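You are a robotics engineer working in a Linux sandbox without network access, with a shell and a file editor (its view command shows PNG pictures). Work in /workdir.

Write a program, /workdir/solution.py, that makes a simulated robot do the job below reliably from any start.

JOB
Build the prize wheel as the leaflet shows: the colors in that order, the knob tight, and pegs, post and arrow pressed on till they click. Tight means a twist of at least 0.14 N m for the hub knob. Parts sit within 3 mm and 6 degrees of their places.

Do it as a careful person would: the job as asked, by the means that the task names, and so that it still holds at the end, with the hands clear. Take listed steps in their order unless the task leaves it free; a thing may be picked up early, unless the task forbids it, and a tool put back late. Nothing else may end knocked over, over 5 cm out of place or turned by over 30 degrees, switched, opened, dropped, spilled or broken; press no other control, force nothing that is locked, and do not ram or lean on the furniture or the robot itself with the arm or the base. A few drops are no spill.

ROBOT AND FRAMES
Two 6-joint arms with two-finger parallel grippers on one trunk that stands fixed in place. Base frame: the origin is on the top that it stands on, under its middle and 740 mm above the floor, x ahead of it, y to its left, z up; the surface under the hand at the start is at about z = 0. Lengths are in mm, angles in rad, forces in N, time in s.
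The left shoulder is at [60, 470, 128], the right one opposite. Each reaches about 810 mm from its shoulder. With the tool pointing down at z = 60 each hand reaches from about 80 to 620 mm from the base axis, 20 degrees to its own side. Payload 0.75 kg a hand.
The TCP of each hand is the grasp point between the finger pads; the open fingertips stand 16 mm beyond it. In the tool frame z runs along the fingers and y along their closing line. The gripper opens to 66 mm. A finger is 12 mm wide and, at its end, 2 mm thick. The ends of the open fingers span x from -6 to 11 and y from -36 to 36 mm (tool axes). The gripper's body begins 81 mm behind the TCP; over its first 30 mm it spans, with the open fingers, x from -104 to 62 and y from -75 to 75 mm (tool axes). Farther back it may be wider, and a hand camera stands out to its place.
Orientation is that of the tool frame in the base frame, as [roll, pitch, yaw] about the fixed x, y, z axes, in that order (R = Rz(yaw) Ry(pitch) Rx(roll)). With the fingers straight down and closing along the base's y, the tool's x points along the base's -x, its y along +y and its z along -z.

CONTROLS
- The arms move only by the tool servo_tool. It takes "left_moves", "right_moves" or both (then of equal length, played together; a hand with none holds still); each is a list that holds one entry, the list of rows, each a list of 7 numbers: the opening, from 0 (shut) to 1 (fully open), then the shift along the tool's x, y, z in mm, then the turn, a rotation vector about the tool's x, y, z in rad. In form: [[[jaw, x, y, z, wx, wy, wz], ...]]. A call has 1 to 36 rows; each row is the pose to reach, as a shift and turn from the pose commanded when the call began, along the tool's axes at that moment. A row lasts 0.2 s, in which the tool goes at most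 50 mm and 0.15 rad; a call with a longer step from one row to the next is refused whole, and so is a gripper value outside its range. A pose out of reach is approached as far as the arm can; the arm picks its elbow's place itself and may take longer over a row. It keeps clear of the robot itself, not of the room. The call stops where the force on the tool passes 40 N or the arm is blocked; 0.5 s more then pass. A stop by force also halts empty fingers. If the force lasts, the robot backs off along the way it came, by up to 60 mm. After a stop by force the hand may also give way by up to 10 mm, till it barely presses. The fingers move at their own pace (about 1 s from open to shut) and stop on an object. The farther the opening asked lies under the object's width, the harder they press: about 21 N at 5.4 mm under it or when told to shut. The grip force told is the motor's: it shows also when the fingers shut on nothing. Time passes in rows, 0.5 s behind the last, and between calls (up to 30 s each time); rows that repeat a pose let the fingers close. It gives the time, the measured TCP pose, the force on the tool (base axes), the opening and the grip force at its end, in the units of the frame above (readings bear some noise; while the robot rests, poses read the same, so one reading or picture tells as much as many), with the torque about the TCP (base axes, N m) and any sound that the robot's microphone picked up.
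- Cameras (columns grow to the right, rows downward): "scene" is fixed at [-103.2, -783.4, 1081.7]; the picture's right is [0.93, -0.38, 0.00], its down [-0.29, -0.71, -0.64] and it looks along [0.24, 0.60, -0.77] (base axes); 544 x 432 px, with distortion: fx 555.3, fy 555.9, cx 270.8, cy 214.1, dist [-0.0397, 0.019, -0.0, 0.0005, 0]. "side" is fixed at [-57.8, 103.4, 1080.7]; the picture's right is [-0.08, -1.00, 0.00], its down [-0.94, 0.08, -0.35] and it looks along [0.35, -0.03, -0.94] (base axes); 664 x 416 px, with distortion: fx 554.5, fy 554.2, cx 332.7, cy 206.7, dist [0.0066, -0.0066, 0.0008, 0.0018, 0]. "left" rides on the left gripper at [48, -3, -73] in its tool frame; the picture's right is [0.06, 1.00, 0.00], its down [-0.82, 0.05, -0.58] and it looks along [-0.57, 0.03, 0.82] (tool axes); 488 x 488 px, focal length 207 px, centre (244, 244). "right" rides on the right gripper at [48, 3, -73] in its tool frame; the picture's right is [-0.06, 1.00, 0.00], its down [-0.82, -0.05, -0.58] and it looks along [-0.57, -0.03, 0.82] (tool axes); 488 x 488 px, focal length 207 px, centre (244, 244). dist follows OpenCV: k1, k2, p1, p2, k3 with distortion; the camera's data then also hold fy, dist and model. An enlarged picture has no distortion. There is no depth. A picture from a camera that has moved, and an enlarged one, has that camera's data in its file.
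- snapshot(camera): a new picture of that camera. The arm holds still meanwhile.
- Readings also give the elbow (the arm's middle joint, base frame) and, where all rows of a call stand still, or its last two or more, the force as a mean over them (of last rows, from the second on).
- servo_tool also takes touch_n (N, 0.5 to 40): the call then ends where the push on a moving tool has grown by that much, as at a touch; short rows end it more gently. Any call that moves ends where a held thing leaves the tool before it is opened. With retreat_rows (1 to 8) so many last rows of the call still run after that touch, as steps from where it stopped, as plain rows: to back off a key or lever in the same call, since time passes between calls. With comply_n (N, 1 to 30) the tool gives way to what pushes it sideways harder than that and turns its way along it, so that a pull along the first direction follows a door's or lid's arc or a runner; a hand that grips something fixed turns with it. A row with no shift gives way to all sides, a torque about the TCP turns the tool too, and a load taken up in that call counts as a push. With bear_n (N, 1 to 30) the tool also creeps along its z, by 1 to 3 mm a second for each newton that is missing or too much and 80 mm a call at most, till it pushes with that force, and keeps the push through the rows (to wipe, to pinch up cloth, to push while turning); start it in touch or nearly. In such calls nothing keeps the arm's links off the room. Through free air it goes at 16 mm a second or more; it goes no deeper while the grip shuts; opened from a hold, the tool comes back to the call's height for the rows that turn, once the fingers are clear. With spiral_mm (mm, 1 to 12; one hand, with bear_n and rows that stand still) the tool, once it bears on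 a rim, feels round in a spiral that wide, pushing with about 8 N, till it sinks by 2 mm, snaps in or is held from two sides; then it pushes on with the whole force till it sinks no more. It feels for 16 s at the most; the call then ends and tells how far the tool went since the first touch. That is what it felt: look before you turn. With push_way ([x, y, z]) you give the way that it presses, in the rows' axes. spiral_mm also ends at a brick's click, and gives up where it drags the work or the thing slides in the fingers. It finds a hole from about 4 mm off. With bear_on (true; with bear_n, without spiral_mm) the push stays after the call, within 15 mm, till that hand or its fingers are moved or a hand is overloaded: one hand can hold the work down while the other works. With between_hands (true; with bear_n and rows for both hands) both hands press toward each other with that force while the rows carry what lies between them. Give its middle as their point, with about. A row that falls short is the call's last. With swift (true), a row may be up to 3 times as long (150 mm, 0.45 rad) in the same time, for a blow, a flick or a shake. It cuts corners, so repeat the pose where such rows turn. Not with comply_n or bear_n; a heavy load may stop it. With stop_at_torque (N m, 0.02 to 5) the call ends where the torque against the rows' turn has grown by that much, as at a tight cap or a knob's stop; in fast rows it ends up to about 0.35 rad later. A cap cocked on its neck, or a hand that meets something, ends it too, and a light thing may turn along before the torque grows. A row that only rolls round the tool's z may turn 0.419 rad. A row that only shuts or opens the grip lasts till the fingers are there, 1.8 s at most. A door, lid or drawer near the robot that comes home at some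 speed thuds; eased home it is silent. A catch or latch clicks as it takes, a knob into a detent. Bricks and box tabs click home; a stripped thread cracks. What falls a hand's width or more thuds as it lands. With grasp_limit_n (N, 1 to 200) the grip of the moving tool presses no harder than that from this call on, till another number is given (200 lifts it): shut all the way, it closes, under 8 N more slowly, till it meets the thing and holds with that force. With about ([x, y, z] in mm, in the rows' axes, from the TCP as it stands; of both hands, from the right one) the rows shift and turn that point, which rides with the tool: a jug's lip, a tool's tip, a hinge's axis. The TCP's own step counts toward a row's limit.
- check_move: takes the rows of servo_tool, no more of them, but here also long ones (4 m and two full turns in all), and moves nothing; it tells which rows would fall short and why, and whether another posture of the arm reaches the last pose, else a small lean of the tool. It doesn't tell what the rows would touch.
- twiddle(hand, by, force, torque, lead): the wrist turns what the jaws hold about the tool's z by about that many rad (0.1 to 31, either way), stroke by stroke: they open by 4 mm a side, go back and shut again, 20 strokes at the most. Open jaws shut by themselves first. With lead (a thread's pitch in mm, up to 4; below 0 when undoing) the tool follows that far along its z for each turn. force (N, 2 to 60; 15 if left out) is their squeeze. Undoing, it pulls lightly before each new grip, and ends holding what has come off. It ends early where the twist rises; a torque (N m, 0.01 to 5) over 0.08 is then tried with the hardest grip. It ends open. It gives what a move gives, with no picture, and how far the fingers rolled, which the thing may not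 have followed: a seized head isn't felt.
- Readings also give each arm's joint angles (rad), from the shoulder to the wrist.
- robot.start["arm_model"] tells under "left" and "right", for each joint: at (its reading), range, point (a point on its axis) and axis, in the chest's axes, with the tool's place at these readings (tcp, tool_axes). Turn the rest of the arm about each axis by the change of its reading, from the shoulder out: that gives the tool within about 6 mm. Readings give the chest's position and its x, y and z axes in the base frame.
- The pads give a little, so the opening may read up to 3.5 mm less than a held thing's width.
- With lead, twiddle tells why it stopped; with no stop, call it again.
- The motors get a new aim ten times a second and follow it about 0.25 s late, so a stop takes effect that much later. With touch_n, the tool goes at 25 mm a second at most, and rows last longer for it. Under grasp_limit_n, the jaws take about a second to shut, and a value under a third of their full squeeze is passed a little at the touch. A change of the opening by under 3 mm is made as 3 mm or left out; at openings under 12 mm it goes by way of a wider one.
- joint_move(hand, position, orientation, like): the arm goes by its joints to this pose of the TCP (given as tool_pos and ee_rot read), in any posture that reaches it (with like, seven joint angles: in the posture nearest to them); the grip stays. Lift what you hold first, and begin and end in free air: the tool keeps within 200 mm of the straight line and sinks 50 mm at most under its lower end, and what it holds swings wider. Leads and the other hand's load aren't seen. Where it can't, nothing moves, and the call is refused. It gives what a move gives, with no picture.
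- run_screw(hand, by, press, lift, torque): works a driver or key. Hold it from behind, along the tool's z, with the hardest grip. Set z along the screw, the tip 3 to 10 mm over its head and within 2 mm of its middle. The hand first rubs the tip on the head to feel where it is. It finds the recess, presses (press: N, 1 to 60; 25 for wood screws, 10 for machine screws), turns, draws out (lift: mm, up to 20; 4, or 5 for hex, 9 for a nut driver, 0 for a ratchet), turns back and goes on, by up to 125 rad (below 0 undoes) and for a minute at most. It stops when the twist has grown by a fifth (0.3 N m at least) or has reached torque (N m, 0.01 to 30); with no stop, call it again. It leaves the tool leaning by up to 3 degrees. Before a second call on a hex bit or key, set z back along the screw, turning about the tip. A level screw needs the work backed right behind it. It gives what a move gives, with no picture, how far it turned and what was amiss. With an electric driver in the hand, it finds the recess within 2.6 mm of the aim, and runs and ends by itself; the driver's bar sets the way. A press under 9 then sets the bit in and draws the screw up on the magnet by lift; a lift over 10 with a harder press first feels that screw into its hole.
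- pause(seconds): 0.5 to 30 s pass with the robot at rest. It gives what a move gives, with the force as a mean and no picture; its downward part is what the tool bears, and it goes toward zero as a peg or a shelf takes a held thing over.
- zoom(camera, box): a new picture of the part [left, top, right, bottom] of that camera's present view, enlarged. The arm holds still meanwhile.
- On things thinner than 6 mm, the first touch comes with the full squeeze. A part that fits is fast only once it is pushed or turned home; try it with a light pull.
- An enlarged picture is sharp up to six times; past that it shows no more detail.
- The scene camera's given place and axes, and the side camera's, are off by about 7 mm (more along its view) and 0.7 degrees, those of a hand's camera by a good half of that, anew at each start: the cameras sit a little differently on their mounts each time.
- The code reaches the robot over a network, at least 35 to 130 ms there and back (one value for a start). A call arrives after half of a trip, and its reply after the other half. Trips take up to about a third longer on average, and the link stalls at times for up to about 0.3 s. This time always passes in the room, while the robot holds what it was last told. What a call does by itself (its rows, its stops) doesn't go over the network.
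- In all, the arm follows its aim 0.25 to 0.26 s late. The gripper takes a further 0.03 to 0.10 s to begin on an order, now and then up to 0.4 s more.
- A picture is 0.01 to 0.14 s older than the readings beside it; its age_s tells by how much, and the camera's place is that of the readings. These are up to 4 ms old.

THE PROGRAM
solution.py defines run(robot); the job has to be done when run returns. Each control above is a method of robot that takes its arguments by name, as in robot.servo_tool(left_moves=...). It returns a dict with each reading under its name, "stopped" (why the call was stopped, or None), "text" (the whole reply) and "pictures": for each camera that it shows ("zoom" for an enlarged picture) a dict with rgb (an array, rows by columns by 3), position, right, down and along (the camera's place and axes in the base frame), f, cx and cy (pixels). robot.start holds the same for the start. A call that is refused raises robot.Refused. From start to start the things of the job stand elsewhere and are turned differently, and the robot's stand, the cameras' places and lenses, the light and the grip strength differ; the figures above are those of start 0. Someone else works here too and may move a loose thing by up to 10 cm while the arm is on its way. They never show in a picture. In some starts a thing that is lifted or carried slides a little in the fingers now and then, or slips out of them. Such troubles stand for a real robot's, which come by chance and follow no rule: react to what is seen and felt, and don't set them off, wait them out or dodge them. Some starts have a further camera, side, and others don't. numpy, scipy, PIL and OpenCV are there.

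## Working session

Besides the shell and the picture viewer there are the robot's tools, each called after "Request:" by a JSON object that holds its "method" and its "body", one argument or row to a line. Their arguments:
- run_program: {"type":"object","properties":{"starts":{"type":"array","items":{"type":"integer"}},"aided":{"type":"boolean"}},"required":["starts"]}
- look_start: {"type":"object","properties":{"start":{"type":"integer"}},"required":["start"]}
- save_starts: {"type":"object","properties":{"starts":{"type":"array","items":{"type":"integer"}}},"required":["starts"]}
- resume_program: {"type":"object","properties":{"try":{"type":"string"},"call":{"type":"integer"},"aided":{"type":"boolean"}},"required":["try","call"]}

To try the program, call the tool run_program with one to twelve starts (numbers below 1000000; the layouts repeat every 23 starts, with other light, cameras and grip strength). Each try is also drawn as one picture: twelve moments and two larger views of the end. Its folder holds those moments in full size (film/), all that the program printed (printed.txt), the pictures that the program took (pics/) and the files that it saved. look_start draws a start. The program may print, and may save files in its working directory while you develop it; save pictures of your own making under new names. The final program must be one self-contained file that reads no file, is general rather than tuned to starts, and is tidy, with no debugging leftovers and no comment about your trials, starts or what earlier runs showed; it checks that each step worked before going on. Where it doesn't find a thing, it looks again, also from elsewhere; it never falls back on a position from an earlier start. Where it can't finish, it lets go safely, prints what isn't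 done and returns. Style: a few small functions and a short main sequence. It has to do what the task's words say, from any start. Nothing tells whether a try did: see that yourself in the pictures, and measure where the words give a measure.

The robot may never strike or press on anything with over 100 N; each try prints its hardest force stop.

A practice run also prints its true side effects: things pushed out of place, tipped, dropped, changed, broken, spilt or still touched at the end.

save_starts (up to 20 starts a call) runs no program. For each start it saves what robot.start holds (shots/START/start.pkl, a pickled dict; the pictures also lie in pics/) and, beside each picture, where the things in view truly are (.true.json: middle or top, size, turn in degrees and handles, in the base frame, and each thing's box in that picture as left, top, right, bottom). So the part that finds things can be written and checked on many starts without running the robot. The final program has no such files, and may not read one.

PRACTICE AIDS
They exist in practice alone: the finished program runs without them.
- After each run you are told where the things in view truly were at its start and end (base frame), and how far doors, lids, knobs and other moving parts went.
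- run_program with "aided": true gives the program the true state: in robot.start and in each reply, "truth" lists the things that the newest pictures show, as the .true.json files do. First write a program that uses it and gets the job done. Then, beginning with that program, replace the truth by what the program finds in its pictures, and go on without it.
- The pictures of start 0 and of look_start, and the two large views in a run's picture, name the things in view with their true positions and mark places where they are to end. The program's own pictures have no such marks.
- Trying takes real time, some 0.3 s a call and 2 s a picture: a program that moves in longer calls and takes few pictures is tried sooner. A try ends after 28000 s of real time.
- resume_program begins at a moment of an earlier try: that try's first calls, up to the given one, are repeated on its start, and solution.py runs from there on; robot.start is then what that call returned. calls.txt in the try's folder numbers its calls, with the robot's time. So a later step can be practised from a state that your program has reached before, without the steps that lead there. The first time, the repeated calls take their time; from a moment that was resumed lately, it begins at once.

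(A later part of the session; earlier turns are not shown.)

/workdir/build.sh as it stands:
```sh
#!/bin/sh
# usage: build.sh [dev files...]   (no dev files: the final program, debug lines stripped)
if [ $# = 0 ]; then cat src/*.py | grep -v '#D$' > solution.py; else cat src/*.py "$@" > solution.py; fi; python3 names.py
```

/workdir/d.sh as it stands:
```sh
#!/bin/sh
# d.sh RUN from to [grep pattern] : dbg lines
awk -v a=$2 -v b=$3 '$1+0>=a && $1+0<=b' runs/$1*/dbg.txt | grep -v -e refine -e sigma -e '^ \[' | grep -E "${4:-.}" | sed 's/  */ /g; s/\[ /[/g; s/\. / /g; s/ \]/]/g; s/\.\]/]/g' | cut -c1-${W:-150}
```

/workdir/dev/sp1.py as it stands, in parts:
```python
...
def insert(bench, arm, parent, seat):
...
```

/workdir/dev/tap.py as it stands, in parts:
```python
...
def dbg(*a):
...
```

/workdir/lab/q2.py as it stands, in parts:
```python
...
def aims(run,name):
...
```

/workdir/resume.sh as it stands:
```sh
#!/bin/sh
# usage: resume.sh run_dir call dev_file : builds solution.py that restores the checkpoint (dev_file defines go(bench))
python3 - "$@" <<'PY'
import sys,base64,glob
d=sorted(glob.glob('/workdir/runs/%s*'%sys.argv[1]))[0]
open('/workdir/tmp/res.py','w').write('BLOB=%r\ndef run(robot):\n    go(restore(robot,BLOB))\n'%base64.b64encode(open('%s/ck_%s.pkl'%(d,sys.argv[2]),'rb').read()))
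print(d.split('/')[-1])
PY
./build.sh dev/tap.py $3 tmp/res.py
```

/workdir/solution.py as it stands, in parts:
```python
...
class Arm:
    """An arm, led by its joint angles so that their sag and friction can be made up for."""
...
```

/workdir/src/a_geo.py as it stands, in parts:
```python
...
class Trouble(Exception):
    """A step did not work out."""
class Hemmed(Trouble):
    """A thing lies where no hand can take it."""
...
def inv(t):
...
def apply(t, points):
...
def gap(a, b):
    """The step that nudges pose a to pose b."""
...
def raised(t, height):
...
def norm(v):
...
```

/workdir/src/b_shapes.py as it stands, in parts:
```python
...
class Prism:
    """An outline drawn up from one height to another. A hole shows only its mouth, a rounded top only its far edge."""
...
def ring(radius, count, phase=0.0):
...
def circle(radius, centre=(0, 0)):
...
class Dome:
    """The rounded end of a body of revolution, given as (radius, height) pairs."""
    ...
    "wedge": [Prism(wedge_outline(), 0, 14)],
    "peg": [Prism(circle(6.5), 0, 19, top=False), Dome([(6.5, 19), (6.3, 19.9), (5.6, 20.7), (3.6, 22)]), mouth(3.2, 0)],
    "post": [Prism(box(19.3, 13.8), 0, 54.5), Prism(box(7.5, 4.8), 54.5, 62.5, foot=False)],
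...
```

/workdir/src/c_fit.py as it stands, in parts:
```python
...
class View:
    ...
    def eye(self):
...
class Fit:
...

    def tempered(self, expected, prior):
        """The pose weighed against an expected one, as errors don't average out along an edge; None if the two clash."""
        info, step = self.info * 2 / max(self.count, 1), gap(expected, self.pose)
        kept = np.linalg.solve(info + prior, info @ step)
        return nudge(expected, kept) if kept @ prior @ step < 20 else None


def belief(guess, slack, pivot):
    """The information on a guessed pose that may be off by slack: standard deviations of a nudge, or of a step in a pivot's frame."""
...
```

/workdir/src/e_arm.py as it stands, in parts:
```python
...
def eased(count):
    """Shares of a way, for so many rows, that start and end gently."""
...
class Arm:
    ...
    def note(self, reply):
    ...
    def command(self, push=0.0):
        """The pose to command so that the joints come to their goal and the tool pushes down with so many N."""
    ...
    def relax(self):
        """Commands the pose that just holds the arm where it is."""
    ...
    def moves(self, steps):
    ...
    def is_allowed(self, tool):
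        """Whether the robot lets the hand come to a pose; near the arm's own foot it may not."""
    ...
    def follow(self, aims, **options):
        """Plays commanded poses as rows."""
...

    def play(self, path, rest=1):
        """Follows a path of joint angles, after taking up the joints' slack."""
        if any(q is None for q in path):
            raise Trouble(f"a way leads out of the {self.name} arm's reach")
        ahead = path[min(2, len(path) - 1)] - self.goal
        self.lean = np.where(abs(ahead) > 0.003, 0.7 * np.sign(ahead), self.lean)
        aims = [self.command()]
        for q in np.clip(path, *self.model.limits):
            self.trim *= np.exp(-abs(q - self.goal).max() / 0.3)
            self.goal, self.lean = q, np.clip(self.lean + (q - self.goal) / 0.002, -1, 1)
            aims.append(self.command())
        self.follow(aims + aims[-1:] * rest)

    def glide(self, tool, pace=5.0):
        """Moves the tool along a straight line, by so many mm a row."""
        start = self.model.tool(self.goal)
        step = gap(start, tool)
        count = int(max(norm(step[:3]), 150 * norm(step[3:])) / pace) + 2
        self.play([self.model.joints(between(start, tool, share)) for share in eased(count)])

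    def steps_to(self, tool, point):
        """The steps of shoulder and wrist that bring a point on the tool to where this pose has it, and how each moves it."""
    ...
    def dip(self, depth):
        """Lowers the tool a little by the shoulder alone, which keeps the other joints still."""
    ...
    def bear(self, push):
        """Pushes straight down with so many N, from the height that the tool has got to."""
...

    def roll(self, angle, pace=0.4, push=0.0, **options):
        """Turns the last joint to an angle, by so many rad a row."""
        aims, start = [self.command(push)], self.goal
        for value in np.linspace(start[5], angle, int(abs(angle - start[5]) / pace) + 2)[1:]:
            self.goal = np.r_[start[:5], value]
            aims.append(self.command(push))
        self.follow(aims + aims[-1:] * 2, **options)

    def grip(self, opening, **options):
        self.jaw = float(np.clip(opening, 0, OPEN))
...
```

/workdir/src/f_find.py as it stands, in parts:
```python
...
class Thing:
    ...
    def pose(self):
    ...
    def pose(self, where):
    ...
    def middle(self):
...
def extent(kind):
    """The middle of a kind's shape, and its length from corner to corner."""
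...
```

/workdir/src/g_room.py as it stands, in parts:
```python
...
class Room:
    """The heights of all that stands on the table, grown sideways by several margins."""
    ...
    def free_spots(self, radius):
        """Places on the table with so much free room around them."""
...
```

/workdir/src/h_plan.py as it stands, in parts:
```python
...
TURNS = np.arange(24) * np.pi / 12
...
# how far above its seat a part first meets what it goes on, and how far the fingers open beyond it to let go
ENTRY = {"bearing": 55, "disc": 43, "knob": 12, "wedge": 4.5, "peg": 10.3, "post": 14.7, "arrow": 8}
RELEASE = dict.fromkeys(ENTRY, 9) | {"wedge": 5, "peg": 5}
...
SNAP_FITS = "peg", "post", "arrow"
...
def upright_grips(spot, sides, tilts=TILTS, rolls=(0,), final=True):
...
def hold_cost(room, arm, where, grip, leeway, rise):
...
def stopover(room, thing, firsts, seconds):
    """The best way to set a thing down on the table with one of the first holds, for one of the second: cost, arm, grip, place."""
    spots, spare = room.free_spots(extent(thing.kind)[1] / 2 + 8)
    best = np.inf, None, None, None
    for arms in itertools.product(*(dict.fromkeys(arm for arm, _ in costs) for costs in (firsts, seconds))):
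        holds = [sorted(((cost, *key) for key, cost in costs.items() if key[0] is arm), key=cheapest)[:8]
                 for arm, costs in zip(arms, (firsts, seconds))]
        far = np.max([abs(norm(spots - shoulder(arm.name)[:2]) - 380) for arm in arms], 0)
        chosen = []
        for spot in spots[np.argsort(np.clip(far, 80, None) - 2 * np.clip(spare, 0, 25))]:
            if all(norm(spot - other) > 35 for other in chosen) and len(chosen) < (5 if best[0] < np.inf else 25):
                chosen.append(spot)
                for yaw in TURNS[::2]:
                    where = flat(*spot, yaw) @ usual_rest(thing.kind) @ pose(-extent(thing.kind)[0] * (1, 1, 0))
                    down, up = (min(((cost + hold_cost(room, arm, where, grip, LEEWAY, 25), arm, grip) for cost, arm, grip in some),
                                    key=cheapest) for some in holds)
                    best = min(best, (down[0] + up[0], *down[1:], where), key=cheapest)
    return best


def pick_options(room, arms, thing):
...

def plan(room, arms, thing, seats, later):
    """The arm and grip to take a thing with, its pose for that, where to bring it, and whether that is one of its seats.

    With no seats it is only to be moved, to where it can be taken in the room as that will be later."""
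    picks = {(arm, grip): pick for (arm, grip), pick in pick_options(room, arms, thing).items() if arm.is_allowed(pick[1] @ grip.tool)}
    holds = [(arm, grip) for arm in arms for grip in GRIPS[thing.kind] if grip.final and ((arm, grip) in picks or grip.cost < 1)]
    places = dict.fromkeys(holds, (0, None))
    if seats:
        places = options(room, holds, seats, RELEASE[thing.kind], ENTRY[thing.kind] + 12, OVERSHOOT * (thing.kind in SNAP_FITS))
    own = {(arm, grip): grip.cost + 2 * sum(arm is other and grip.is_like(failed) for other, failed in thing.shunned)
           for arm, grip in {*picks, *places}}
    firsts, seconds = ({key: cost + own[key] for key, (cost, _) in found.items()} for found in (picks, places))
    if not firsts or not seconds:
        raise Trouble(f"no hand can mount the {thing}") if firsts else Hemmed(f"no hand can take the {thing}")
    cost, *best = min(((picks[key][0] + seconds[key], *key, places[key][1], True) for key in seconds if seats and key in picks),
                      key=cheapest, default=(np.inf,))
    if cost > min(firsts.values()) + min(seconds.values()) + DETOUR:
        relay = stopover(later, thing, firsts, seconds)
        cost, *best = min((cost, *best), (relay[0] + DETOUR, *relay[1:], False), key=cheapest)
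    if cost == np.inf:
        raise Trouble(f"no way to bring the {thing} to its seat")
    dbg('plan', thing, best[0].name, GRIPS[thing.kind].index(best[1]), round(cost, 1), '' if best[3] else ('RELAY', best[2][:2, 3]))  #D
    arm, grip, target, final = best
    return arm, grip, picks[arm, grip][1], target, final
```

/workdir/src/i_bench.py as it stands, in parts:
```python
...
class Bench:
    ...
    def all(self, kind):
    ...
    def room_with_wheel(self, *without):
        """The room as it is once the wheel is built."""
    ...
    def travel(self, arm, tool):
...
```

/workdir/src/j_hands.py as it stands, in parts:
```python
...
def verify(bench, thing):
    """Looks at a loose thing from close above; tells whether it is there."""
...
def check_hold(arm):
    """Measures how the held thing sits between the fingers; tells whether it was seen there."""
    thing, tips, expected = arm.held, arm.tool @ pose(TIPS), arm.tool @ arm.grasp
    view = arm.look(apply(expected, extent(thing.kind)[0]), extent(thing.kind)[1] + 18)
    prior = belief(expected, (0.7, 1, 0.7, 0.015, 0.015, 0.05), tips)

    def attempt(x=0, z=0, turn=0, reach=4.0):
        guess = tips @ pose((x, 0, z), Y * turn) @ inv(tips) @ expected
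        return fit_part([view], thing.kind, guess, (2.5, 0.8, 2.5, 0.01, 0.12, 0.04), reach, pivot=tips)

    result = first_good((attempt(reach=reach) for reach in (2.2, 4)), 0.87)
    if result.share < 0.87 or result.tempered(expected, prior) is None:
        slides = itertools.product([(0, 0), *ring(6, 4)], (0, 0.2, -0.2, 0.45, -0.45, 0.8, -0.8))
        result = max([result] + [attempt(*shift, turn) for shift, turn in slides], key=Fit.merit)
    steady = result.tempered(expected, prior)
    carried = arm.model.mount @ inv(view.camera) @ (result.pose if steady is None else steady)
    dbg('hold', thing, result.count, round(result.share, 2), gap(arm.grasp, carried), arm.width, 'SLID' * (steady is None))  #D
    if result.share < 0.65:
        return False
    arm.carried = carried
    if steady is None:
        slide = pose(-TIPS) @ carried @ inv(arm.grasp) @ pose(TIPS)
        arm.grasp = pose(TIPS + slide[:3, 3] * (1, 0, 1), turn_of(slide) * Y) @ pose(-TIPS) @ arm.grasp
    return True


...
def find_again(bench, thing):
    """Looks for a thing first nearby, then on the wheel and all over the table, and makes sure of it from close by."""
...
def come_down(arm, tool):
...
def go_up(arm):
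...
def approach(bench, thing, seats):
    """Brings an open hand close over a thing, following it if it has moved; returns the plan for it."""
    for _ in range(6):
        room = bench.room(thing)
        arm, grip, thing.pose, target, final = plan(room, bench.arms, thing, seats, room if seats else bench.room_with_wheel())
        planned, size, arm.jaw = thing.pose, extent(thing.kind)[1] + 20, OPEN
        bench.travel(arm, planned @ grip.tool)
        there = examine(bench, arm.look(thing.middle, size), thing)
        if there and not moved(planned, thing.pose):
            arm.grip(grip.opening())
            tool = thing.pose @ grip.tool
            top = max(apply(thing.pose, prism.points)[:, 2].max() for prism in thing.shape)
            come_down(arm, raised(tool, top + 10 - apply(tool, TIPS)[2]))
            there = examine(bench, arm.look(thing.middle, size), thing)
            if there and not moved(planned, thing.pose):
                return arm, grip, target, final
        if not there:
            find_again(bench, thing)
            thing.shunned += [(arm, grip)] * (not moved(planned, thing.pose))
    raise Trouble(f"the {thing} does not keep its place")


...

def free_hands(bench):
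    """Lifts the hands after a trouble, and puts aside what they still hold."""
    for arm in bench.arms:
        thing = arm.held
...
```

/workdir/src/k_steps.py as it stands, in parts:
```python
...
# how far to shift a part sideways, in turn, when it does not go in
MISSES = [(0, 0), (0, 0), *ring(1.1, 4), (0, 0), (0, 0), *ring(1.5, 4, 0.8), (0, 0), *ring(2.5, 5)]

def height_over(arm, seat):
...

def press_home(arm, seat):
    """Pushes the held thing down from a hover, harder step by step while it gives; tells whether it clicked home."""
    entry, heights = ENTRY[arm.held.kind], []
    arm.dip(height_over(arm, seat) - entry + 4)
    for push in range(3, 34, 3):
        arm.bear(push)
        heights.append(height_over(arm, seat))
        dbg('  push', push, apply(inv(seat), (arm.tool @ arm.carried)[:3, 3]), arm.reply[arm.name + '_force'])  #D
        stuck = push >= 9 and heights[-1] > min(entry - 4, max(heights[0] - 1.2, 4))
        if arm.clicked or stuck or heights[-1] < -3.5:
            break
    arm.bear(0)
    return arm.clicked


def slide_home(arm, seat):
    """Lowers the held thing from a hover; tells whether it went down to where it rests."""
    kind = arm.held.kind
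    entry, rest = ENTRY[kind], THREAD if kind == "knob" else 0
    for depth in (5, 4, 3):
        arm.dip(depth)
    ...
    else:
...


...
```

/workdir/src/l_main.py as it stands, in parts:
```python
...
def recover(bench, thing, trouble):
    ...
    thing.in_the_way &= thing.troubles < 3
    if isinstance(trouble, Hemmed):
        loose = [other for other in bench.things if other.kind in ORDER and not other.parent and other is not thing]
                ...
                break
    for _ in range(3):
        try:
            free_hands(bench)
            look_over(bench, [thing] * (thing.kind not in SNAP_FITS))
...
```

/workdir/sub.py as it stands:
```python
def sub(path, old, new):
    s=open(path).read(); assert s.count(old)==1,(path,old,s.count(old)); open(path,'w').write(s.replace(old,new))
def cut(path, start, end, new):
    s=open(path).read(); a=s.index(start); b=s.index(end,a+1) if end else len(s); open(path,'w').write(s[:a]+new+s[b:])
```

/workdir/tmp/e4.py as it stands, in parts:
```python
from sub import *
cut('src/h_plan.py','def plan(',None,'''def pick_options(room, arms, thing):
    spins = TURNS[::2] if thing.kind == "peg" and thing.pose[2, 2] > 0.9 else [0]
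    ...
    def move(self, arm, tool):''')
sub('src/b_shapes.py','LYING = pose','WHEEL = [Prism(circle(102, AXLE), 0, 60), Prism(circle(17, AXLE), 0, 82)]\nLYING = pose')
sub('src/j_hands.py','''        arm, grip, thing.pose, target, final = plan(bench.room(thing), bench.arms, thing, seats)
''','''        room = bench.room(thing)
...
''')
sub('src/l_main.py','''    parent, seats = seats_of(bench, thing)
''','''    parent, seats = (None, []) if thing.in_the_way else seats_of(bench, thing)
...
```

```bash
cd /workdir && cp -r src bak/src_038 && cat > tmp/e1.py <<'EOF'
from sub import *
sub('src/e_arm.py','''    def play(self, path, rest=1):
        """Follows a path of joint angles, after taking up the joints' slack."""''','''    def play(self, path, rest=1, push=0.0):
        """Follows a path of joint angles, after taking up the joints' slack."""''')
sub('src/e_arm.py','''        aims = [self.command()]
        for q in np.clip''','''        aims = [self.command(push)]
        for q in np.clip''')
sub('src/e_arm.py','''            aims.append(self.command())
        self.follow(aims + aims[-1:] * rest)

    def glide(self, tool, pace=5.0):''','''            aims.append(self.command(push))
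        self.follow(aims + aims[-1:] * rest)

    def glide(self, tool, pace=5.0, push=0.0):''')
sub('src/e_arm.py','''for share in eased(count)])

    def steps_to''','''for share in eased(count)], push=push)

    def steps_to''')
sub('src/e_arm.py','''    def roll(self, angle, pace=0.4, push=0.0, **options):''','''    def feel(self):
        """Lets the robot feel round in a spiral, bearing down, till the held thing sinks in."""
        self.note(self.robot.servo_tool(**self.moves([np.eye(4)] * 2), bear_n=3, spiral_mm=3, push_way=(-self.aim[2, :3]).tolist()))
        self.relax()

    def roll(self, angle, pace=0.4, push=0.0, **options):''')
sub('src/j_hands.py','''def free_hands(bench):''','''def way_out(room, thing):
    """The shift along which a thing can slide to a roomy spot nearby."""
    spots, spare = room.free_spots(extent(thing.kind)[1] / 2)
    outline = np.concatenate([apply(thing.pose, prism.points) for prism in thing.shape]) * (1, 1, 0) + Z
    ways = np.insert(spots - thing.middle[:2], 2, 0, 1)
    for way in ways[np.argsort(norm(ways) - 2 * np.clip(spare, 0, 25))][:200]:
        if norm(way) > 30 and all(room.spare(outline + way * share, 0) > 0 for share in np.linspace(15 / norm(way), 1, 12)):
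            return way
    raise Trouble(f"there is no room for the {thing}")


def drag(bench, thing):
    """Presses the shut fingertips on a thing that they can't take, and draws it into the open."""
    room = bench.room(thing)
    way, top = way_out(room, thing), (*thing.middle[:2], 2 * thing.middle[2])
    holds = itertools.product(bench.arms, upright_grips(top, [(yaw, 0) for yaw in TURNS[::2]]))
    costs = [(grip.cost + sum(hold_cost(room, arm, where, grip, 0, 25) for where in (np.eye(4), pose(way))), arm, grip.tool)
             for arm, grip in holds]
    for cost, arm, tool in sorted(costs, key=cheapest):
        if cost < np.inf and arm.is_allowed(tool):
            dbg('drag', thing, arm.name, cost, way, tool[:3, 2])  #D
            arm.jaw = 0
            bench.travel(arm, tool)
            come_down(arm, raised(tool, 8))
            arm.glide(tool, 2.5)
            arm.glide(pose(way) @ tool, 4, push=6)
            go_up(arm)
            thing.pose = pose(way) @ thing.pose
            return
    raise Trouble(f"no hand can reach the {thing}")


def free_hands(bench):''')
EOF
PYTHONPATH=. python3 tmp/e1.py && cat > dev/dr1.py <<'EOF'
def go(bench):
    for th in ([t for t in bench.all('wedge') if t.colour=='green'][0], min(bench.all('peg'),key=lambda t:norm(t.middle-(170,-225,0))), bench.all('knob')[0],
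               [t for t in bench.all('wedge') if t.colour=='red'][0], bench.all('arrow')[0], bench.all('bearing')[0]):
        try:
            verify(bench,th); a=th.middle
            drag(bench,th); b=th.middle
            if not verify(bench,th): find_again(bench,th)
            dbg('X',th,a,b,th.middle)
        except Trouble as t:
            dbg('X trouble',th,t); free_hands(bench)
EOF
./resume.sh 038_start26 71 dev/dr1.py
```

```text
038_start26
```

Request:
{"method": "resume_program", "body": {
  "try": "038_start26",
  "call": 71,
  "aided": true
}}

```text
start 26: the program ran to its end; ended at 398 s after 71 calls; force stops 0; side effects: none; picture: runs/040_start26/film.png
truly, at the start (base frame, mm): wheel base middle [362.0, -25.0, 37.0], turned -90.0 degrees; thrust bearing middle [328.0, 406.0, 6.0], turned 52.0 degrees; prize wheel disc middle [394.0, 250.0, 15.0], turned -87.0 degrees; red wedge middle [321.0, -483.0, 7.0], turned -174.0 degrees; blue wedge middle [433.0, -243.0, 7.0], turned -7.0 degrees; yellow wedge middle [324.0, -225.0, 7.0], turned -171.0 degrees; purple wedge middle [58.0, -177.0, 7.0], turned -63.0 degrees; orange wedge middle [382.0, -363.0, 7.0], turned 169.0 degrees; green wedge middle [144.0, -358.0, 7.0], turned 169.0 degrees; wheel peg middle [223.0, -1.0, 7.0], turned -166.0 degrees; wheel peg middle [294.0, -315.0, 7.0], turned 127.0 degrees; wheel peg middle [152.0, 18.0, 7.0], turned -58.0 degrees; wheel peg middle [96.0, -38.0, 7.0], turned 102.0 degrees; wheel peg middle [170.0, -226.0, 7.0], turned -96.0 degrees; wheel peg middle [123.0, -90.0, 7.0], turned -60.0 degrees; hub knob middle [225.0, 60.0, 11.0], turned -148.0 degrees
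truly, at the end (base frame, mm): wheel base middle [362.0, -25.0, 37.0], turned -90.0 degrees; thrust bearing middle [296.0, 404.0, 6.0], turned 45.0 degrees; prize wheel disc middle [394.0, 250.0, 15.0], turned -87.0 degrees; red wedge middle [294.0, -429.0, 7.0], turned -174.0 degrees; blue wedge middle [433.0, -243.0, 7.0], turned -7.0 degrees; yellow wedge middle [324.0, -225.0, 7.0], turned -171.0 degrees; purple wedge middle [58.0, -177.0, 7.0], turned -63.0 degrees; orange wedge middle [382.0, -363.0, 7.0], turned 169.0 degrees; green wedge middle [166.0, -329.0, 7.0], turned 169.0 degrees; wheel peg middle [223.0, -1.0, 7.0], turned -166.0 degrees; wheel peg middle [294.0, -315.0, 7.0], turned 127.0 degrees; wheel peg middle [152.0, 18.0, 7.0], turned -58.0 degrees; wheel peg middle [96.0, -38.0, 7.0], turned 102.0 degrees; wheel peg middle [256.0, -216.0, 6.0], turned 47.0 degrees; wheel peg middle [123.0, -90.0, 7.0], turned -60.0 degrees; hub knob middle [223.0, 82.0, 11.0], turned -148.0 degrees
```

```bash
cd /workdir && W=200 ./d.sh 040 0 400 ' X |drag|TEXT' | head -40
```

```text
 75 drag green wedge right 1.55 [22.66 29.77 0] [-0.24 -0.42 -0.88]
 82 X green wedge [142.34 -359.77 6.06] [165 -330 6.06] [164.37 -330.72 7.49]
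 84 drag peg right 0.04 [10.23 -28.29 0] [0 0 -1]
 95 X peg [169.77 -226.71 6.38] [180 -255 6.38] [255.81 -217.51 6.33]
 98 drag knob left 0.03 [-2.59 30.31 0] [0 -0 -1]
 105 X knob [227.59 59.69 10.31] [225 90 10.31] [226 82.24 10.24]
 108 drag red wedge right 0.05 [-33.94 65.81 0] [0 0 -1]
 119 X red wedge [318.94 -485.81 7.74] [285 -420 7.74] [292.2 -431.66 7.35]
 122 drag arrow left 0.22 [30.45 6.46 0] [0 -0 -1]
 133 X arrow [29.55 143.54 6.64] [60 150 6.64] [29.47 143.65 6.67]
 135 drag bearing left 0.05 [-34.04 -0.81 0] [0 0 -1]
 142 X bearing [334.04 405.81 5.29] [300 405 5.29] [301.45 404.33 5.47]
```

```bash
cd /workdir && for r in 037_start0 037_start7 037_start8 037_start9 038_start24 038_start26 038_start28 038_start33; do echo $r $(./d.sh $r 0 9999 'RETRY' | cut -d' ' -f2- | sed 's/^[0-9]* //; s/RETRY //' | sort | uniq -c | tr '\n' ';'); W=100 ./d.sh $r 0 9999 'TROUBLE|FURTHER' | uniq -f2 | sed 's/^/      /'; done
```

```text
037_start0 1 arrow;
       248 TROUBLE the knob is not on its seat
      1023 TROUBLE no hand can take the arrow
037_start7
       230 TROUBLE the knob is not on its seat
037_start8
       298 TROUBLE the knob is not on its seat
       889 TROUBLE the right arm stopped in row 11 (right hand): the held thing left the tool; the command
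037_start9 1 arrow; 4 post;
038_start24 8 arrow; 1 peg;
      1153 TROUBLE the arrow does not go in
038_start26
       515 TROUBLE no hand can take the green wedge
038_start28 20 peg; 1 post;
       906 TROUBLE the right arm stopped in row 4 (right hand): the held thing left the tool; the commande
      1007 TROUBLE the right arm fell short
      1166 TROUBLE the peg does not go in
038_start33 15 arrow; 1 disc; 7 peg; 4 post;
       599 TROUBLE the right arm stopped in row 11 (right hand): the held thing left the tool; the command
       637 TROUBLE the right arm stopped in row 13 (right hand): the held thing left the tool; the command
       729 TROUBLE the right arm stopped in row 7 (right hand): the held thing left the tool; the commande
      1085 TROUBLE the peg sits badly in the hand
      1695 TROUBLE the arrow does not go in
      1877 TROUBLE the arrow sits badly in the hand
```

```bash
cd /workdir && cat > tmp/e2.py <<'EOF'
from sub import *
sub('src/c_fit.py','''    def tempered(self, expected, prior):
        """The pose weighed against an expected one, as errors don't average out along an edge; None if the two clash."""
        info, step = self.info * 2 / max(self.count, 1), gap(expected, self.pose)''','''    def tempered(self, expected, prior, worth):
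        """The pose, counted as worth so many edge points, weighed against an expected one; None if the two clash."""
        info, step = self.info * worth / max(self.count, 1), gap(expected, self.pose)''')
sub('src/j_hands.py','''    prior = belief(expected, (0.7, 1, 0.7, 0.015, 0.015, 0.05), tips)
''','''    slack, worth = ((0.7, 1.5, 0.7, 0.04, 0.03, 0.05), 20) if thing.kind in SNAP_FITS else ((0.7, 1, 0.7, 0.015, 0.015, 0.05), 2)
    prior = belief(expected, slack, tips)
''')
sub('src/j_hands.py','result.tempered(expected, prior) is None','result.tempered(expected, prior, worth) is None')
sub('src/j_hands.py','steady = result.tempered(expected, prior)','steady = result.tempered(expected, prior, worth)')
sub('src/b_shapes.py','''"peg": [Prism(circle(6.5), 0, 19, top=False), Dome([(6.5, 19), (6.3, 19.9)''','''"peg": [Prism(circle(6.55), 0, 19, top=False), Dome([(6.55, 19), (6.3, 19.9)''')
sub('src/h_plan.py','"arrow": 8}','"arrow": 9.2}')
sub('src/k_steps.py','''MISSES = [(0, 0), (0, 0), *ring(1.1, 4), (0, 0), (0, 0), *ring(1.5, 4, 0.8), (0, 0), *ring(2.5, 5)]''','''MISSES = [(0, 0), (0, 0), *ring(1.2, 4), (0, 0), *ring(2.5, 5)]''')
a=open('src/k_steps.py').read()
i=a.index('def press_home'); j=a.index('def slide_home')
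open('src/k_steps.py','w').write(a[:i]+'''def press_home(arm, seat):
    """Feels for the seat from a hover and tells whether it was found; if so, pushes harder step by step till the click."""
    entry = ENTRY[arm.held.kind]
    arm.dip(height_over(arm, seat) - entry + 4)
    dbg('  push 0', apply(inv(seat), (arm.tool @ arm.carried)[:3, 3]))  #D
    arm.feel()
    dbg('  push 1', apply(inv(seat), (arm.tool @ arm.carried)[:3, 3]))  #D
    if height_over(arm, seat) > entry - 3.5 and not arm.clicked:
        return False
    for push in range(6, 34, 3):
        if not arm.clicked and height_over(arm, seat) > -3.5:
            arm.bear(push)
            dbg('  push', push, apply(inv(seat), (arm.tool @ arm.carried)[:3, 3]), arm.reply[arm.name + '_force'])  #D
    arm.bear(0)
    if not arm.clicked:
        raise Trouble(f"the {arm.held} does not click")
    return True


'''+a[j:])
sub('src/j_hands.py','''    way, top = way_out(room, thing), (*thing.middle[:2], 2 * thing.middle[2])
''','''    way, top = way_out(room, thing), (*thing.middle[:2], -Room([thing.solid]).spare(thing.middle[None] * (1, 1, 0), 7))
''')
sub('src/j_hands.py','''        room = bench.room(thing)
        arm, grip, thing.pose, target, final = plan(room, bench.arms, thing, seats, room if seats else bench.room_with_wheel())
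''','''        room = bench.room(thing)
        picks = {(arm, grip): pick for (arm, grip), pick in pick_options(room, bench.arms, thing).items() if arm.is_allowed(pick[1] @ grip.tool)}
        if not picks:
            (drag if verify(bench, thing) else find_again)(bench, thing)
            continue
        arm, grip, target, final = plan(room, bench.arms, thing, picks, seats, room if seats else bench.room_with_wheel())
        thing.pose = picks[arm, grip][1]
''')
sub('src/j_hands.py','''    raise Trouble(f"the {thing} does not keep its place")''','''    raise Trouble(f"no hand gets at the {thing}")''')
sub('src/h_plan.py','''def plan(room, arms, thing, seats, later):
    """The arm and grip to take a thing with, its pose for that, where to bring it, and whether that is one of its seats.''','''def plan(room, arms, thing, picks, seats, later):
    """Which of the arms and grips that can pick a thing to use, where to bring it, and whether that is one of its seats.''')
sub('src/h_plan.py','''    picks = {(arm, grip): pick for (arm, grip), pick in pick_options(room, arms, thing).items() if arm.is_allowed(pick[1] @ grip.tool)}
''','')
sub('src/h_plan.py','''    if not firsts or not seconds:
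        raise Trouble(f"no hand can mount the {thing}") if firsts else Hemmed(f"no hand can take the {thing}")''','''    if not seconds:
        raise Trouble(f"no hand can mount the {thing}")''')
sub('src/h_plan.py','''    arm, grip, target, final = best
    return arm, grip, picks[arm, grip][1], target, final''','''    return best''')
a=open('src/l_main.py').read()
i=a.index('    if isinstance(trouble, Hemmed):'); j=a.index('    for _ in range(3):\n        try:\n            free_hands')
open('src/l_main.py','w').write(a[:i]+a[j:])
EOF
PYTHONPATH=. python3 tmp/e2.py; sed -n 10,22p src/a_geo.py; grep -n "plan(" lab/*.py | head; sed -n 75,227p src/f_find.py
```

```text
X, Y, Z = np.eye(3)


class Trouble(Exception):
    """A step did not work out."""


class Hemmed(Trouble):
    """A thing lies where no hand can take it."""


def pose(place=(0, 0, 0), turn=(0, 0, 0)):
lab/p1.py:34:                try: arm,grip,w,fin=plan(room,arms,t,[par.pose@x for x in seats])
lab/p2.py:12:        try: arm,grip,p,w,fin=plan(room,b.arms,t,[par.pose@s for s in seats],room if seats else b.room_with_wheel())


def tint(views, thing):
    """The hue, saturation and brightness of a thing, as medians over the views; what is nearly black counts as grey."""
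    prism = thing.shape[0]
    points = prism.points if thing.kind == "peg" else prism.points[len(prism.corners):]
    points = apply(thing.pose, np.concatenate([points.mean(0) + (points - points.mean(0)) * k for k in (0.6, 0.75)]))
    colours = np.concatenate([view.colours(points) for view in views] + [np.zeros((1, 3))])
    hue, saturation, value = cv2.cvtColor(np.median(colours, 0).astype(np.float32)[None, None] / 255, cv2.COLOR_RGB2HSV)[0, 0]
    return hue, saturation * min(value / 0.3, 1), value


def looks_right(views, thing):
    hue, saturation, value = tint(views, thing)
    if not thing.colour:
        thing.hue = hue
    return {"wedge": same_hue(hue, thing.hue) and saturation > (0.5 if hue_gap(hue, 35) < 25 else 0.2),
            "arrow": hue_gap(hue, PINK) < 24 and saturation > 0.3,
            "peg": hue_gap(hue, BRASS) < 14 and saturation > 0.5, "knob": value < 0.45 and saturation < 0.5,
            "base": value < 0.6 and saturation < 0.4}.get(thing.kind, saturation < 0.65)


def name_colours(wedges):
    misses = [[hue_gap(wedge.hue, hue) ** 2 for hue in HUES.values()] for wedge in wedges]
    for row, column in zip(*optimize.linear_sum_assignment(misses)):
        wedges[row].colour = list(HUES)[column]


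def near(views, point, most=4):
    """The closest views that show a point."""
    shown = [view for view in views if view.sees(point[None])[0] and norm(point - view.eye) < 2.2 * view.eye[2] + 60]
    return sorted(shown, key=lambda view: norm(point - view.eye) / view.focal)[:most]


def edge_map(views, pieces, grid, cell):
    """The views' edges on a level grid, outside some convex pieces: strength and doubled direction, as a complex number."""
    total, cover = np.zeros(grid.shape[:2], np.complex64), np.zeros(grid.shape[:2], np.float32)
    for view in views:
        mask = view.free.copy()
        for points in pieces:
            view.cover(mask, points, 2)
        pixels, distance = view.pixel(grid), norm(grid - view.eye)
        seen = cv2.erode(view.sample(mask, pixels, cv2.BORDER_CONSTANT), np.ones((3, 3))) * (distance < 2.2 * view.eye[2] + 60)
        level = cv2.GaussianBlur(view.sample(view.smooth, pixels), (0, 0), 0.7)
        tensor = ((cv2.Sobel(level, -1, 0, 1) + 1j * cv2.Sobel(level, -1, 1, 0)) ** 2).sum(2) / 64
        floor = (7 * np.minimum(cell * view.focal / distance, 1.5)) ** 2
        weight = seen * (300 / distance) ** 3
        total += tensor / (abs(tensor) + floor) * weight
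        cover += weight
    return total / (cover + 0.05)


def likely_places(views, kind, solids, area, count, cell, way=0, level=0):
    """The poses in an area where the outline of a kind, lying one of its ways at a level, matches the views' edges best."""
    rest, height, period, step = RESTS[kind][way]
    grid = np.stack([*np.meshgrid(*(np.arange(a, b, cell) for a, b in area.T), indexing="ij")], -1)
    grid = np.insert(grid, 2, height + level, -1).astype(np.float32)
    pieces = [apply(where, prism.points) for shape, where in solids for prism in shape]
    edges = edge_map(views, [points for points in pieces if points[:, 2].max() > level + 6], grid, cell)
    parts = [cv2.GaussianBlur(np.ascontiguousarray(part), (0, 0), 0.8) for part in (edges.real, edges.imag)]
    points, ways = (np.concatenate(a) for a in zip(*(p.edges(apply(inv(rest), Z * 3000), cell / 2) for p in SHAPES[kind])))
    points, ways = apply(rest, points), ways @ rest[:3, :3].T
    keep = (abs(points[:, 2] - height) < 5) & (norm(ways[:, :2]) > 0.3)
    points, ways, half = points[keep, :2], ways[keep, :2], int(norm(points[:, :2]).max() / cell) + 2
    yaws, scores = np.arange(0, period, step), []
    for yaw in yaws:
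        kernel = np.zeros((2 * half + 1,) * 2, np.complex64)
        across = turned(ways, yaw + np.pi / 2) @ [1, 1j]
        np.add.at(kernel, tuple((turned(points, yaw) / cell + half).round().astype(int).T), (across / abs(across)) ** 2)
        scores.append(sum(cv2.filter2D(part, -1, np.ascontiguousarray(k), borderType=cv2.BORDER_CONSTANT)
                          for part, k in zip(parts, (kernel.real, kernel.imag))).astype(np.float16))
    best, which = np.max(scores, 0).astype(np.float32), np.argmax(scores, 0)
    peaks = np.argwhere((best == ndimage.maximum_filter(best, int(14 / cell) | 1)) & (best > 0.12 * len(points)))
    peaks = sorted(map(tuple, peaks), key=lambda peak: -best[peak])[:count]
    return [flat(*grid[peak][:2], yaws[which[peak]], level) @ rest for peak in peaks]


def shows_hole(views, where):
    """Whether the dark bore of a peg is seen where this pose has it."""
    bore = apply(where, np.insert(ring(1.6, 8), 2, 0, 1))
    return any((view.colours(bore).max(1) < 30).any() for view in views if apply(inv(where), view.eye)[2] < 0)


def settle(views, kind, guess, solids, slack, reach):
    """The best fit of a kind near a guess; a base, or a peg or post that lies, is also tried the other way round."""
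    middle = apply(guess, extent(kind)[0])
    ways = [guess]
    if kind == "base" or (kind in ("peg", "post") and guess[2, 2] < 0.5):
        ways.append(pose(middle, Z * np.pi) @ pose(-middle) @ guess)
    solids = [solid for solid in solids if norm(solid[1][:2, 3] - middle[:2]) < 260]
    results = [fit_part(views, kind, way, slack, reach, solids) for way in ways]
    return max(results, key=lambda result: result.share + 0.1 * shows_hole(views, result.pose) if kind == "peg" else result.merit())


def search(views, kind, solids, count, area=TABLE, least=0.6, way=0, level=0):
    """Up to count things of a kind that the views show apart from the known solids, the surest first."""
    found = []
    for guess in likely_places(views, kind, solids, area, count + 14, 3.0 if kind in ("base", "disc") else 1.5, way, level):
        thing = Thing(kind, guess, None if level else RESTS[kind][way][0])
        close = near(views, thing.middle)
        if close and looks_right(close, thing):
            result = settle(close, kind, guess, solids, (3, 3, 3, 0.1, 0.1, 0.15) if level else (3, 3, 0.3, 0.002, 0.002, 0.15), 3)
            thing.pose, thing.share = result.pose, result.share
            if result.share > least and result.count >= 12:
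                found.append(thing)
    kept = []
    for thing in sorted(found, key=lambda thing: -thing.share):
        if all(norm(thing.middle - other.middle) > 12 for other in kept):
            kept.append(thing)
    return kept[:count]


def colour_wheels(view):
    """Rings of six patches of the wedges' colours in a picture, each as the patches' pixels by colour."""
    hue, saturation, value = cv2.split(cv2.cvtColor(view.rgb.astype(np.float32) / 255, cv2.COLOR_RGB2HSV))
    nearest = np.argmin([hue_gap(hue, h) for h in HUES.values()], 0)
    patches = []
    for k, colour in enumerate(HUES):
        vivid = (saturation > (0.62 if colour in ("orange", "yellow") else 0.35)) & (value > 0.15) & (view.free > 0)
        mask = cv2.morphologyEx((vivid & (nearest == k)).astype(np.uint8), cv2.MORPH_OPEN, np.ones((3, 3)))
        _, _, stats, centres = cv2.connectedComponentsWithStats(mask)
        patches.append(centres[1:][stats[1:, 4] > 15] + 0.5)
    for seed in patches[3] if all(map(len, patches)) else ():
        spots = np.tile(seed, (6, 1))
        for _ in range(2):
            spots = np.array([found[norm(found - spots.mean(0)).argmin()] for found in patches])
        order = np.argsort(np.arctan2(*(spots - spots.mean(0)).T[::-1]))
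        wheel = spots[order] - spots.mean(0)
        if norm(wheel + np.roll(wheel, 3, 0)).max() < 0.3 * norm(wheel).mean():
            yield {list(HUES)[k]: spots[k] for k in order}


def find_leaflet(views):
    """The leaflet, and the angle of each colour on its wheel "from above", counted from the side of the arrow."""
    centre = np.array([48.0, -90, 0])
    options = []
    for view in views:
        for wheel in colour_wheels(view):
            pixels = np.array(list(wheel.values()))
            spot = view.on_level(pixels.mean(0), apply(LEANING, centre)[2])
            rays = view.on_level(pixels, 0) - view.eye
            for yaw in np.arange(-0.8, 0.81, 0.04):
                sheet = flat(0, 0, yaw) @ LEANING
                sheet[:3, 3] = spot - sheet[:3, :3] @ centre
                hits = view.eye + rays * ((spot - view.eye) @ sheet[:3, 2] / (rays @ sheet[:3, 2]))[:, None]
                spokes = (apply(inv(sheet), hits) - centre) @ [1j, -1, 0]
                options.append((abs(spokes - 20 * np.exp(1j * (wrap(-np.angle(spokes) + SIXTH / 2, SIXTH) + np.angle(spokes)))).mean(),
                                sheet, dict(zip(wheel, np.angle(spokes)))))
    for miss, sheet, angles in sorted(options, key=cheapest)[:12:3]:
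        result = fit(near(views, apply(sheet, (100, 0, 0)), 8), SHAPES["leaflet"], sheet, (12, 12, 1, 0.003, 0.003, 0.1), 25)
        if miss < 2.5 and result.share > 0.6:
            return Thing("leaflet", result.pose), angles
    return None, None
```

```bash
cd /workdir && cat > tmp/e3.py <<'EOF'
from sub import *
sub('src/a_geo.py','''class Hemmed(Trouble):
    """A thing lies where no hand can take it."""


''','')
EOF
PYTHONPATH=. python3 tmp/e3.py; cat > dev/stress.py <<'EOF'
_mark=mark_hemmed_parts
def mark_hemmed_parts(bench):
    _mark(bench)
    for peg,k in zip(bench.all('peg'),(0,2,3,0,7,4)): peg.tries=k
EOF
sed -i 's/try: arm,grip,p,w,fin=plan(room,b.arms,t,\[/try: picks=pick_options(room,b.arms,t); arm,grip,w,fin=plan(room,b.arms,t,picks,[/' lab/p2.py; sed -n 8,20p lab/p2.py; ./build.sh dev/tap.py dev/stress.py && python3 names.py -u; python3 -m pyflakes solution.py 2>/dev/null | head
```

```text
    for _ in range(60):
        t=next_part(b)
        if t is None: break
        par,seats=(None,[]) if t.in_the_way else seats_of(b,t); t0=time.process_time(); room=b.room(t); kind=t.kind
        try: picks=pick_options(room,b.arms,t); arm,grip,w,fin=plan(room,b.arms,t,picks,[par.pose@s for s in seats],room if seats else b.room_with_wheel())
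        except Trouble as e:
            res.append('!!%s %s'%(e,t.middle.round())); t.troubles+=1
            if t.in_the_way: t.in_the_way=False; continue
            if t.troubles<3: continue
            w=par.pose@seats[0]; fin=True
        else:
            qs=[arm.model.joints(x@grip.tool) for x in (p,w)]
            res.append('%s%s%s'%(kind[:3],arm.name[0].upper(),'' if fin else '*' if seats else '<%d,%d>'%tuple(w[:2,3]))+(' q%.2f/%.2f'%(qs[0][2],qs[1][2]) if min(qs[0][2],qs[1][2])<0.72 else ''))
unused ['run', 'sys', 'traceback', 'restore', 'truth']
```

Request:
{"method": "run_program", "body": {
  "starts": [25,27,29,34],
  "aided": true
}}

```text
start 25: the program ran to its end; ended at 1889 s after 1014 calls; force stops 0; side effects: none; picture: runs/041_start25/film.png
truly, at the start (base frame, mm): wheel base middle [336.0, 87.0, 37.0], turned -85.0 degrees; thrust bearing middle [203.0, 122.0, 6.0], turned 19.0 degrees; prize wheel disc middle [365.0, 391.0, 15.0], turned -92.0 degrees; red wedge middle [329.0, -147.0, 7.0], turned 7.0 degrees; blue wedge middle [494.0, -205.0, 7.0], turned -89.0 degrees; yellow wedge middle [119.0, -138.0, 7.0], turned 68.0 degrees; purple wedge middle [44.0, -294.0, 7.0], turned 102.0 degrees; orange wedge middle [283.0, -252.0, 7.0], turned -131.0 degrees; green wedge middle [512.0, -361.0, 7.0], turned 67.0 degrees; wheel peg middle [203.0, 419.0, 7.0], turned 32.0 degrees; wheel peg middle [145.0, 147.0, 7.0], turned 92.0 degrees; wheel peg middle [485.0, -20.0, 7.0], turned 93.0 degrees; wheel peg middle [183.0, 73.0, 7.0], turned 15.0 degrees; wheel peg middle [483.0, 35.0, 7.0], turned -110.0 degrees; wheel peg middle [249.0, -142.0, 7.0], turned 133.0 degrees; hub knob middle [197.0, 257.0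, 11.0], turned -77.0 degrees
truly, at the end (base frame, mm): wheel base middle [336.0, 87.0, 37.0], turned -85.0 degrees; thrust bearing middle [333.0, 124.0, 24.0], turned 37.0 degrees; prize wheel disc middle [332.0, 125.0, 45.0], turned -146.0 degrees; red wedge middle [273.0, 120.0, 44.0], turned -85.0 degrees; blue wedge middle [307.0, 71.0, 44.0], turned -26.0 degrees; yellow wedge middle [366.0, 75.0, 44.0], turned 34.0 degrees; purple wedge middle [392.0, 128.0, 44.0], turned 94.0 degrees; orange wedge middle [359.0, 178.0, 44.0], turned 154.0 degrees; green wedge middle [299.0, 174.0, 44.0], turned -146.0 degrees; wheel peg middle [417.0, 84.0, 53.0], turned 69.0 degrees; wheel peg middle [255.0, 72.0, 54.0], turned -144.0 degrees; wheel peg middle [326.0, 218.0, 54.0], turned 62.0 degrees; wheel peg middle [410.0, 177.0, 53.0], turned 50.0 degrees; wheel peg middle [248.0, 166.0, 53.0], turned -135.0 degrees; wheel peg middle [339.0, 31.0, 53.0], turned -69.0 degrees; hub knob middle [333.0, 125.0, 72.0], turned -98.0 degrees
trouble with the purple wedge: the purple wedge is not on its seat

start 27: the program ran to its end; ended at 1920 s after 1215 calls; force stops 0; side effects: none; picture: runs/041_start27/film.png
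truly, at the start (base frame, mm): wheel base middle [340.0, 47.0, 37.0], turned -90.0 degrees; thrust bearing middle [114.0, 198.0, 6.0], turned -34.0 degrees; prize wheel disc middle [481.0, 421.0, 15.0], turned -63.0 degrees; red wedge middle [126.0, -304.0, 7.0], turned 180.0 degrees; blue wedge middle [415.0, -174.0, 7.0], turned -135.0 degrees; yellow wedge middle [83.0, -79.0, 7.0], turned 93.0 degrees; purple wedge middle [252.0, -341.0, 7.0], turned -177.0 degrees; orange wedge middle [291.0, -191.0, 7.0], turned -87.0 degrees; green wedge middle [542.0, -285.0, 7.0], turned -135.0 degrees; wheel peg middle [308.0, 404.0, 7.0], turned -43.0 degrees; wheel peg middle [269.0, 283.0, 7.0], turned -106.0 degrees; wheel peg middle [181.0, -10.0, 7.0], turned -32.0 degrees; wheel peg middle [341.0, -118.0, 7.0], turned -75.0 degrees; wheel peg middle [235.0, 223.0, 7.0], turned 86.0 degrees; wheel peg middle [227.0, 1.0, 7.0], turned -83.0 degrees; hub knob middle [94.0, 276.0, 11.0], turned -82.0 degrees
truly, at the end (base frame, mm): wheel base middle [340.0, 47.0, 37.0], turned -90.0 degrees; thrust bearing middle [340.0, 85.0, 24.0], turned -13.0 degrees; prize wheel disc middle [340.0, 85.0, 45.0], turned -88.0 degrees; red wedge middle [280.0, 83.0, 44.0], turned -88.0 degrees; blue wedge middle [312.0, 33.0, 44.0], turned -28.0 degrees; yellow wedge middle [371.0, 35.0, 44.0], turned 32.0 degrees; purple wedge middle [399.0, 87.0, 44.0], turned 92.0 degrees; orange wedge middle [368.0, 137.0, 44.0], turned 151.0 degrees; green wedge middle [309.0, 136.0, 44.0], turned -148.0 degrees; wheel peg middle [257.0, 129.0, 54.0], turned -174.0 degrees; wheel peg middle [337.0, 179.0, 53.0], turned 80.0 degrees; wheel peg middle [343.0, -9.0, 53.0], turned -76.0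 degrees; wheel peg middle [420.0, 134.0, 53.0], turned 47.0 degrees; wheel peg middle [423.0, 40.0, 53.0], turned -84.0 degrees; wheel peg middle [260.0, 35.0, 54.0], turned -147.0 degrees; hub knob middle [340.0, 85.0, 72.0], turned -60.0 degrees
trouble with the red wedge: the right arm stopped in row 11 (right hand): the held thing left the tool; the commanded pose is now the measured one

start 29: the program ran to its end; ended at 1725 s after 938 calls; force stops 1, the hardest at 40 N; side effects: none; picture: runs/041_start29/film.png
truly, at the start (base frame, mm): wheel base middle [339.0, 66.0, 37.0], turned -95.0 degrees; thrust bearing middle [76.0, 315.0, 6.0], turned -163.0 degrees; prize wheel disc middle [459.0, 439.0, 15.0], turned -89.0 degrees; red wedge middle [177.0, -309.0, 7.0], turned 90.0 degrees; blue wedge middle [477.0, -39.0, 7.0], turned 95.0 degrees; yellow wedge middle [501.0, -270.0, 7.0], turned -55.0 degrees; purple wedge middle [176.0, -86.0, 7.0], turned 8.0 degrees; orange wedge middle [301.0, -228.0, 7.0], turned -173.0 degrees; green wedge middle [326.0, -380.0, 7.0], turned -91.0 degrees; wheel peg middle [197.0, 25.0, 7.0], turned -60.0 degrees; wheel peg middle [172.0, -13.0, 7.0], turned -2.0 degrees; wheel peg middle [407.0, -111.0, 7.0], turned -105.0 degrees; wheel peg middle [157.0, 113.0, 7.0], turned -146.0 degrees; wheel peg middle [327.0, 247.0, 7.0], turned -48.0 degrees; wheel peg middle [482.0, 122.0, 7.0], turned 89.0 degrees; hub knob middle [176.0, 176.0, 11.0], turned 126.0 degrees
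truly, at the end (base frame, mm): wheel base middle [339.0, 66.0, 37.0], turned -95.0 degrees; thrust bearing middle [342.0, 103.0, 24.0], turned -132.0 degrees; prize wheel disc middle [341.0, 104.0, 45.0], turned -162.0 degrees; red wedge middle [283.0, 116.0, 44.0], turned -102.0 degrees; blue wedge middle [302.0, 60.0, 44.0], turned -42.0 degrees; yellow wedge middle [359.0, 47.0, 44.0], turned 18.0 degrees; purple wedge middle [399.0, 91.0, 44.0], turned 77.0 degrees; orange wedge middle [381.0, 149.0, 44.0], turned 138.0 degrees; green wedge middle [323.0, 161.0, 44.0], turned -162.0 degrees; wheel peg middle [252.0, 75.0, 53.0], turned 168.0 degrees; wheel peg middle [361.0, 196.0, 54.0], turned 49.0 degrees; wheel peg middle [322.0, 12.0, 54.0], turned -71.0 degrees; wheel peg middle [431.0, 133.0, 53.0], turned 34.0 degrees; wheel peg middle [411.0, 41.0, 53.0], turned -41.0 degrees; wheel peg middle [272.0, 167.0, 54.0], turned 169.0 degrees; hub knob middle [342.0, 104.0, 72.0], turned 132.0 degrees

start 34: the program ran to its end; ended at 3836 s after 2345 calls; force stops 0; side effects: none; picture: runs/041_start34/film.png
truly, at the start (base frame, mm): wheel base middle [379.0, 57.0, 37.0], turned 57.0 degrees; thrust bearing middle [9.0, 177.0, 6.0], turned -4.0 degrees; prize wheel disc middle [401.0, 380.0, 15.0], turned 1.0 degrees; red wedge middle [76.0, -106.0, 7.0], turned -179.0 degrees; blue wedge middle [509.0, -238.0, 7.0], turned -167.0 degrees; yellow wedge middle [155.0, 14.0, 7.0], turned -106.0 degrees; purple wedge middle [223.0, -205.0, 7.0], turned 102.0 degrees; orange wedge middle [382.0, -177.0, 7.0], turned -19.0 degrees; green wedge middle [536.0, -359.0, 7.0], turned 165.0 degrees; wheel peg middle [108.0, 135.0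, 7.0], turned -115.0 degrees; wheel peg middle [169.0, 140.0, 7.0], turned 92.0 degrees; wheel peg middle [108.0, 90.0, 7.0], turned -107.0 degrees; wheel peg middle [249.0, 270.0, 7.0], turned 59.0 degrees; wheel peg middle [267.0, -289.0, 7.0], turned -93.0 degrees; wheel peg middle [154.0, -349.0, 7.0], turned -44.0 degrees; hub knob middle [85.0, 212.0, 11.0], turned -176.0 degrees
truly, at the end (base frame, mm): wheel base middle [378.0, 57.0, 37.0], turned 57.0 degrees; thrust bearing middle [358.0, 26.0, 24.0], turned 91.0 degrees; prize wheel disc middle [358.0, 26.0, 45.0], turned -60.0 degrees; red wedge middle [409.0, -4.0, 44.0], turned 60.0 degrees; blue wedge middle [409.0, 56.0, 44.0], turned 120.0 degrees; yellow wedge middle [358.0, 86.0, 44.0], turned 180.0 degrees; purple wedge middle [307.0, 55.0, 44.0], turned -120.0 degrees; orange wedge middle [306.0, -4.0, 44.0], turned -60.0 degrees; green wedge middle [358.0, -33.0, 44.0], turned 0.0 degrees; wheel peg middle [314.0, 95.0, 62.0], turned 79.0 degrees; wheel peg middle [264.0, 26.0, 53.0], turned 178.0 degrees; wheel peg middle [405.0, -55.0, 53.0], turned -76.0 degrees; wheel peg middle [405.0, 108.0, 53.0], turned 28.0 degrees; wheel peg middle [311.0, -55.0, 53.0], turned -89.0 degrees; wheel peg middle [156.0, -354.0, 6.0], turned 45.0 degrees; hub knob middle [358.0, 26.0, 72.0], turned -133.0 degrees
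trouble with the purple wedge: the purple wedge is not on its seat
trouble with the peg: the peg does not click
trouble with the peg: no hand gets at the peg
trouble with the peg: the peg does not click
trouble with the peg: no hand gets at the peg
trouble with the peg: the left arm stopped in row 4 (left hand): the held thing left the tool; the commanded pose is now the measured one
trouble with the peg: no hand gets at the peg
trouble with the peg: there is no room for the peg
trouble with the peg: no hand gets at the peg
trouble with the peg: there is no room for the peg
trouble with the peg: no hand gets at the peg
trouble with the peg: there is no room for the peg
trouble with the peg: no hand gets at the peg
trouble with the peg: there is no room for the peg
trouble with the peg: no hand gets at the peg
trouble with the peg: there is no room for the peg
trouble with the peg: no hand gets at the peg
not done: 2 x peg
not done: 1 x post
not done: 1 x arrow
```

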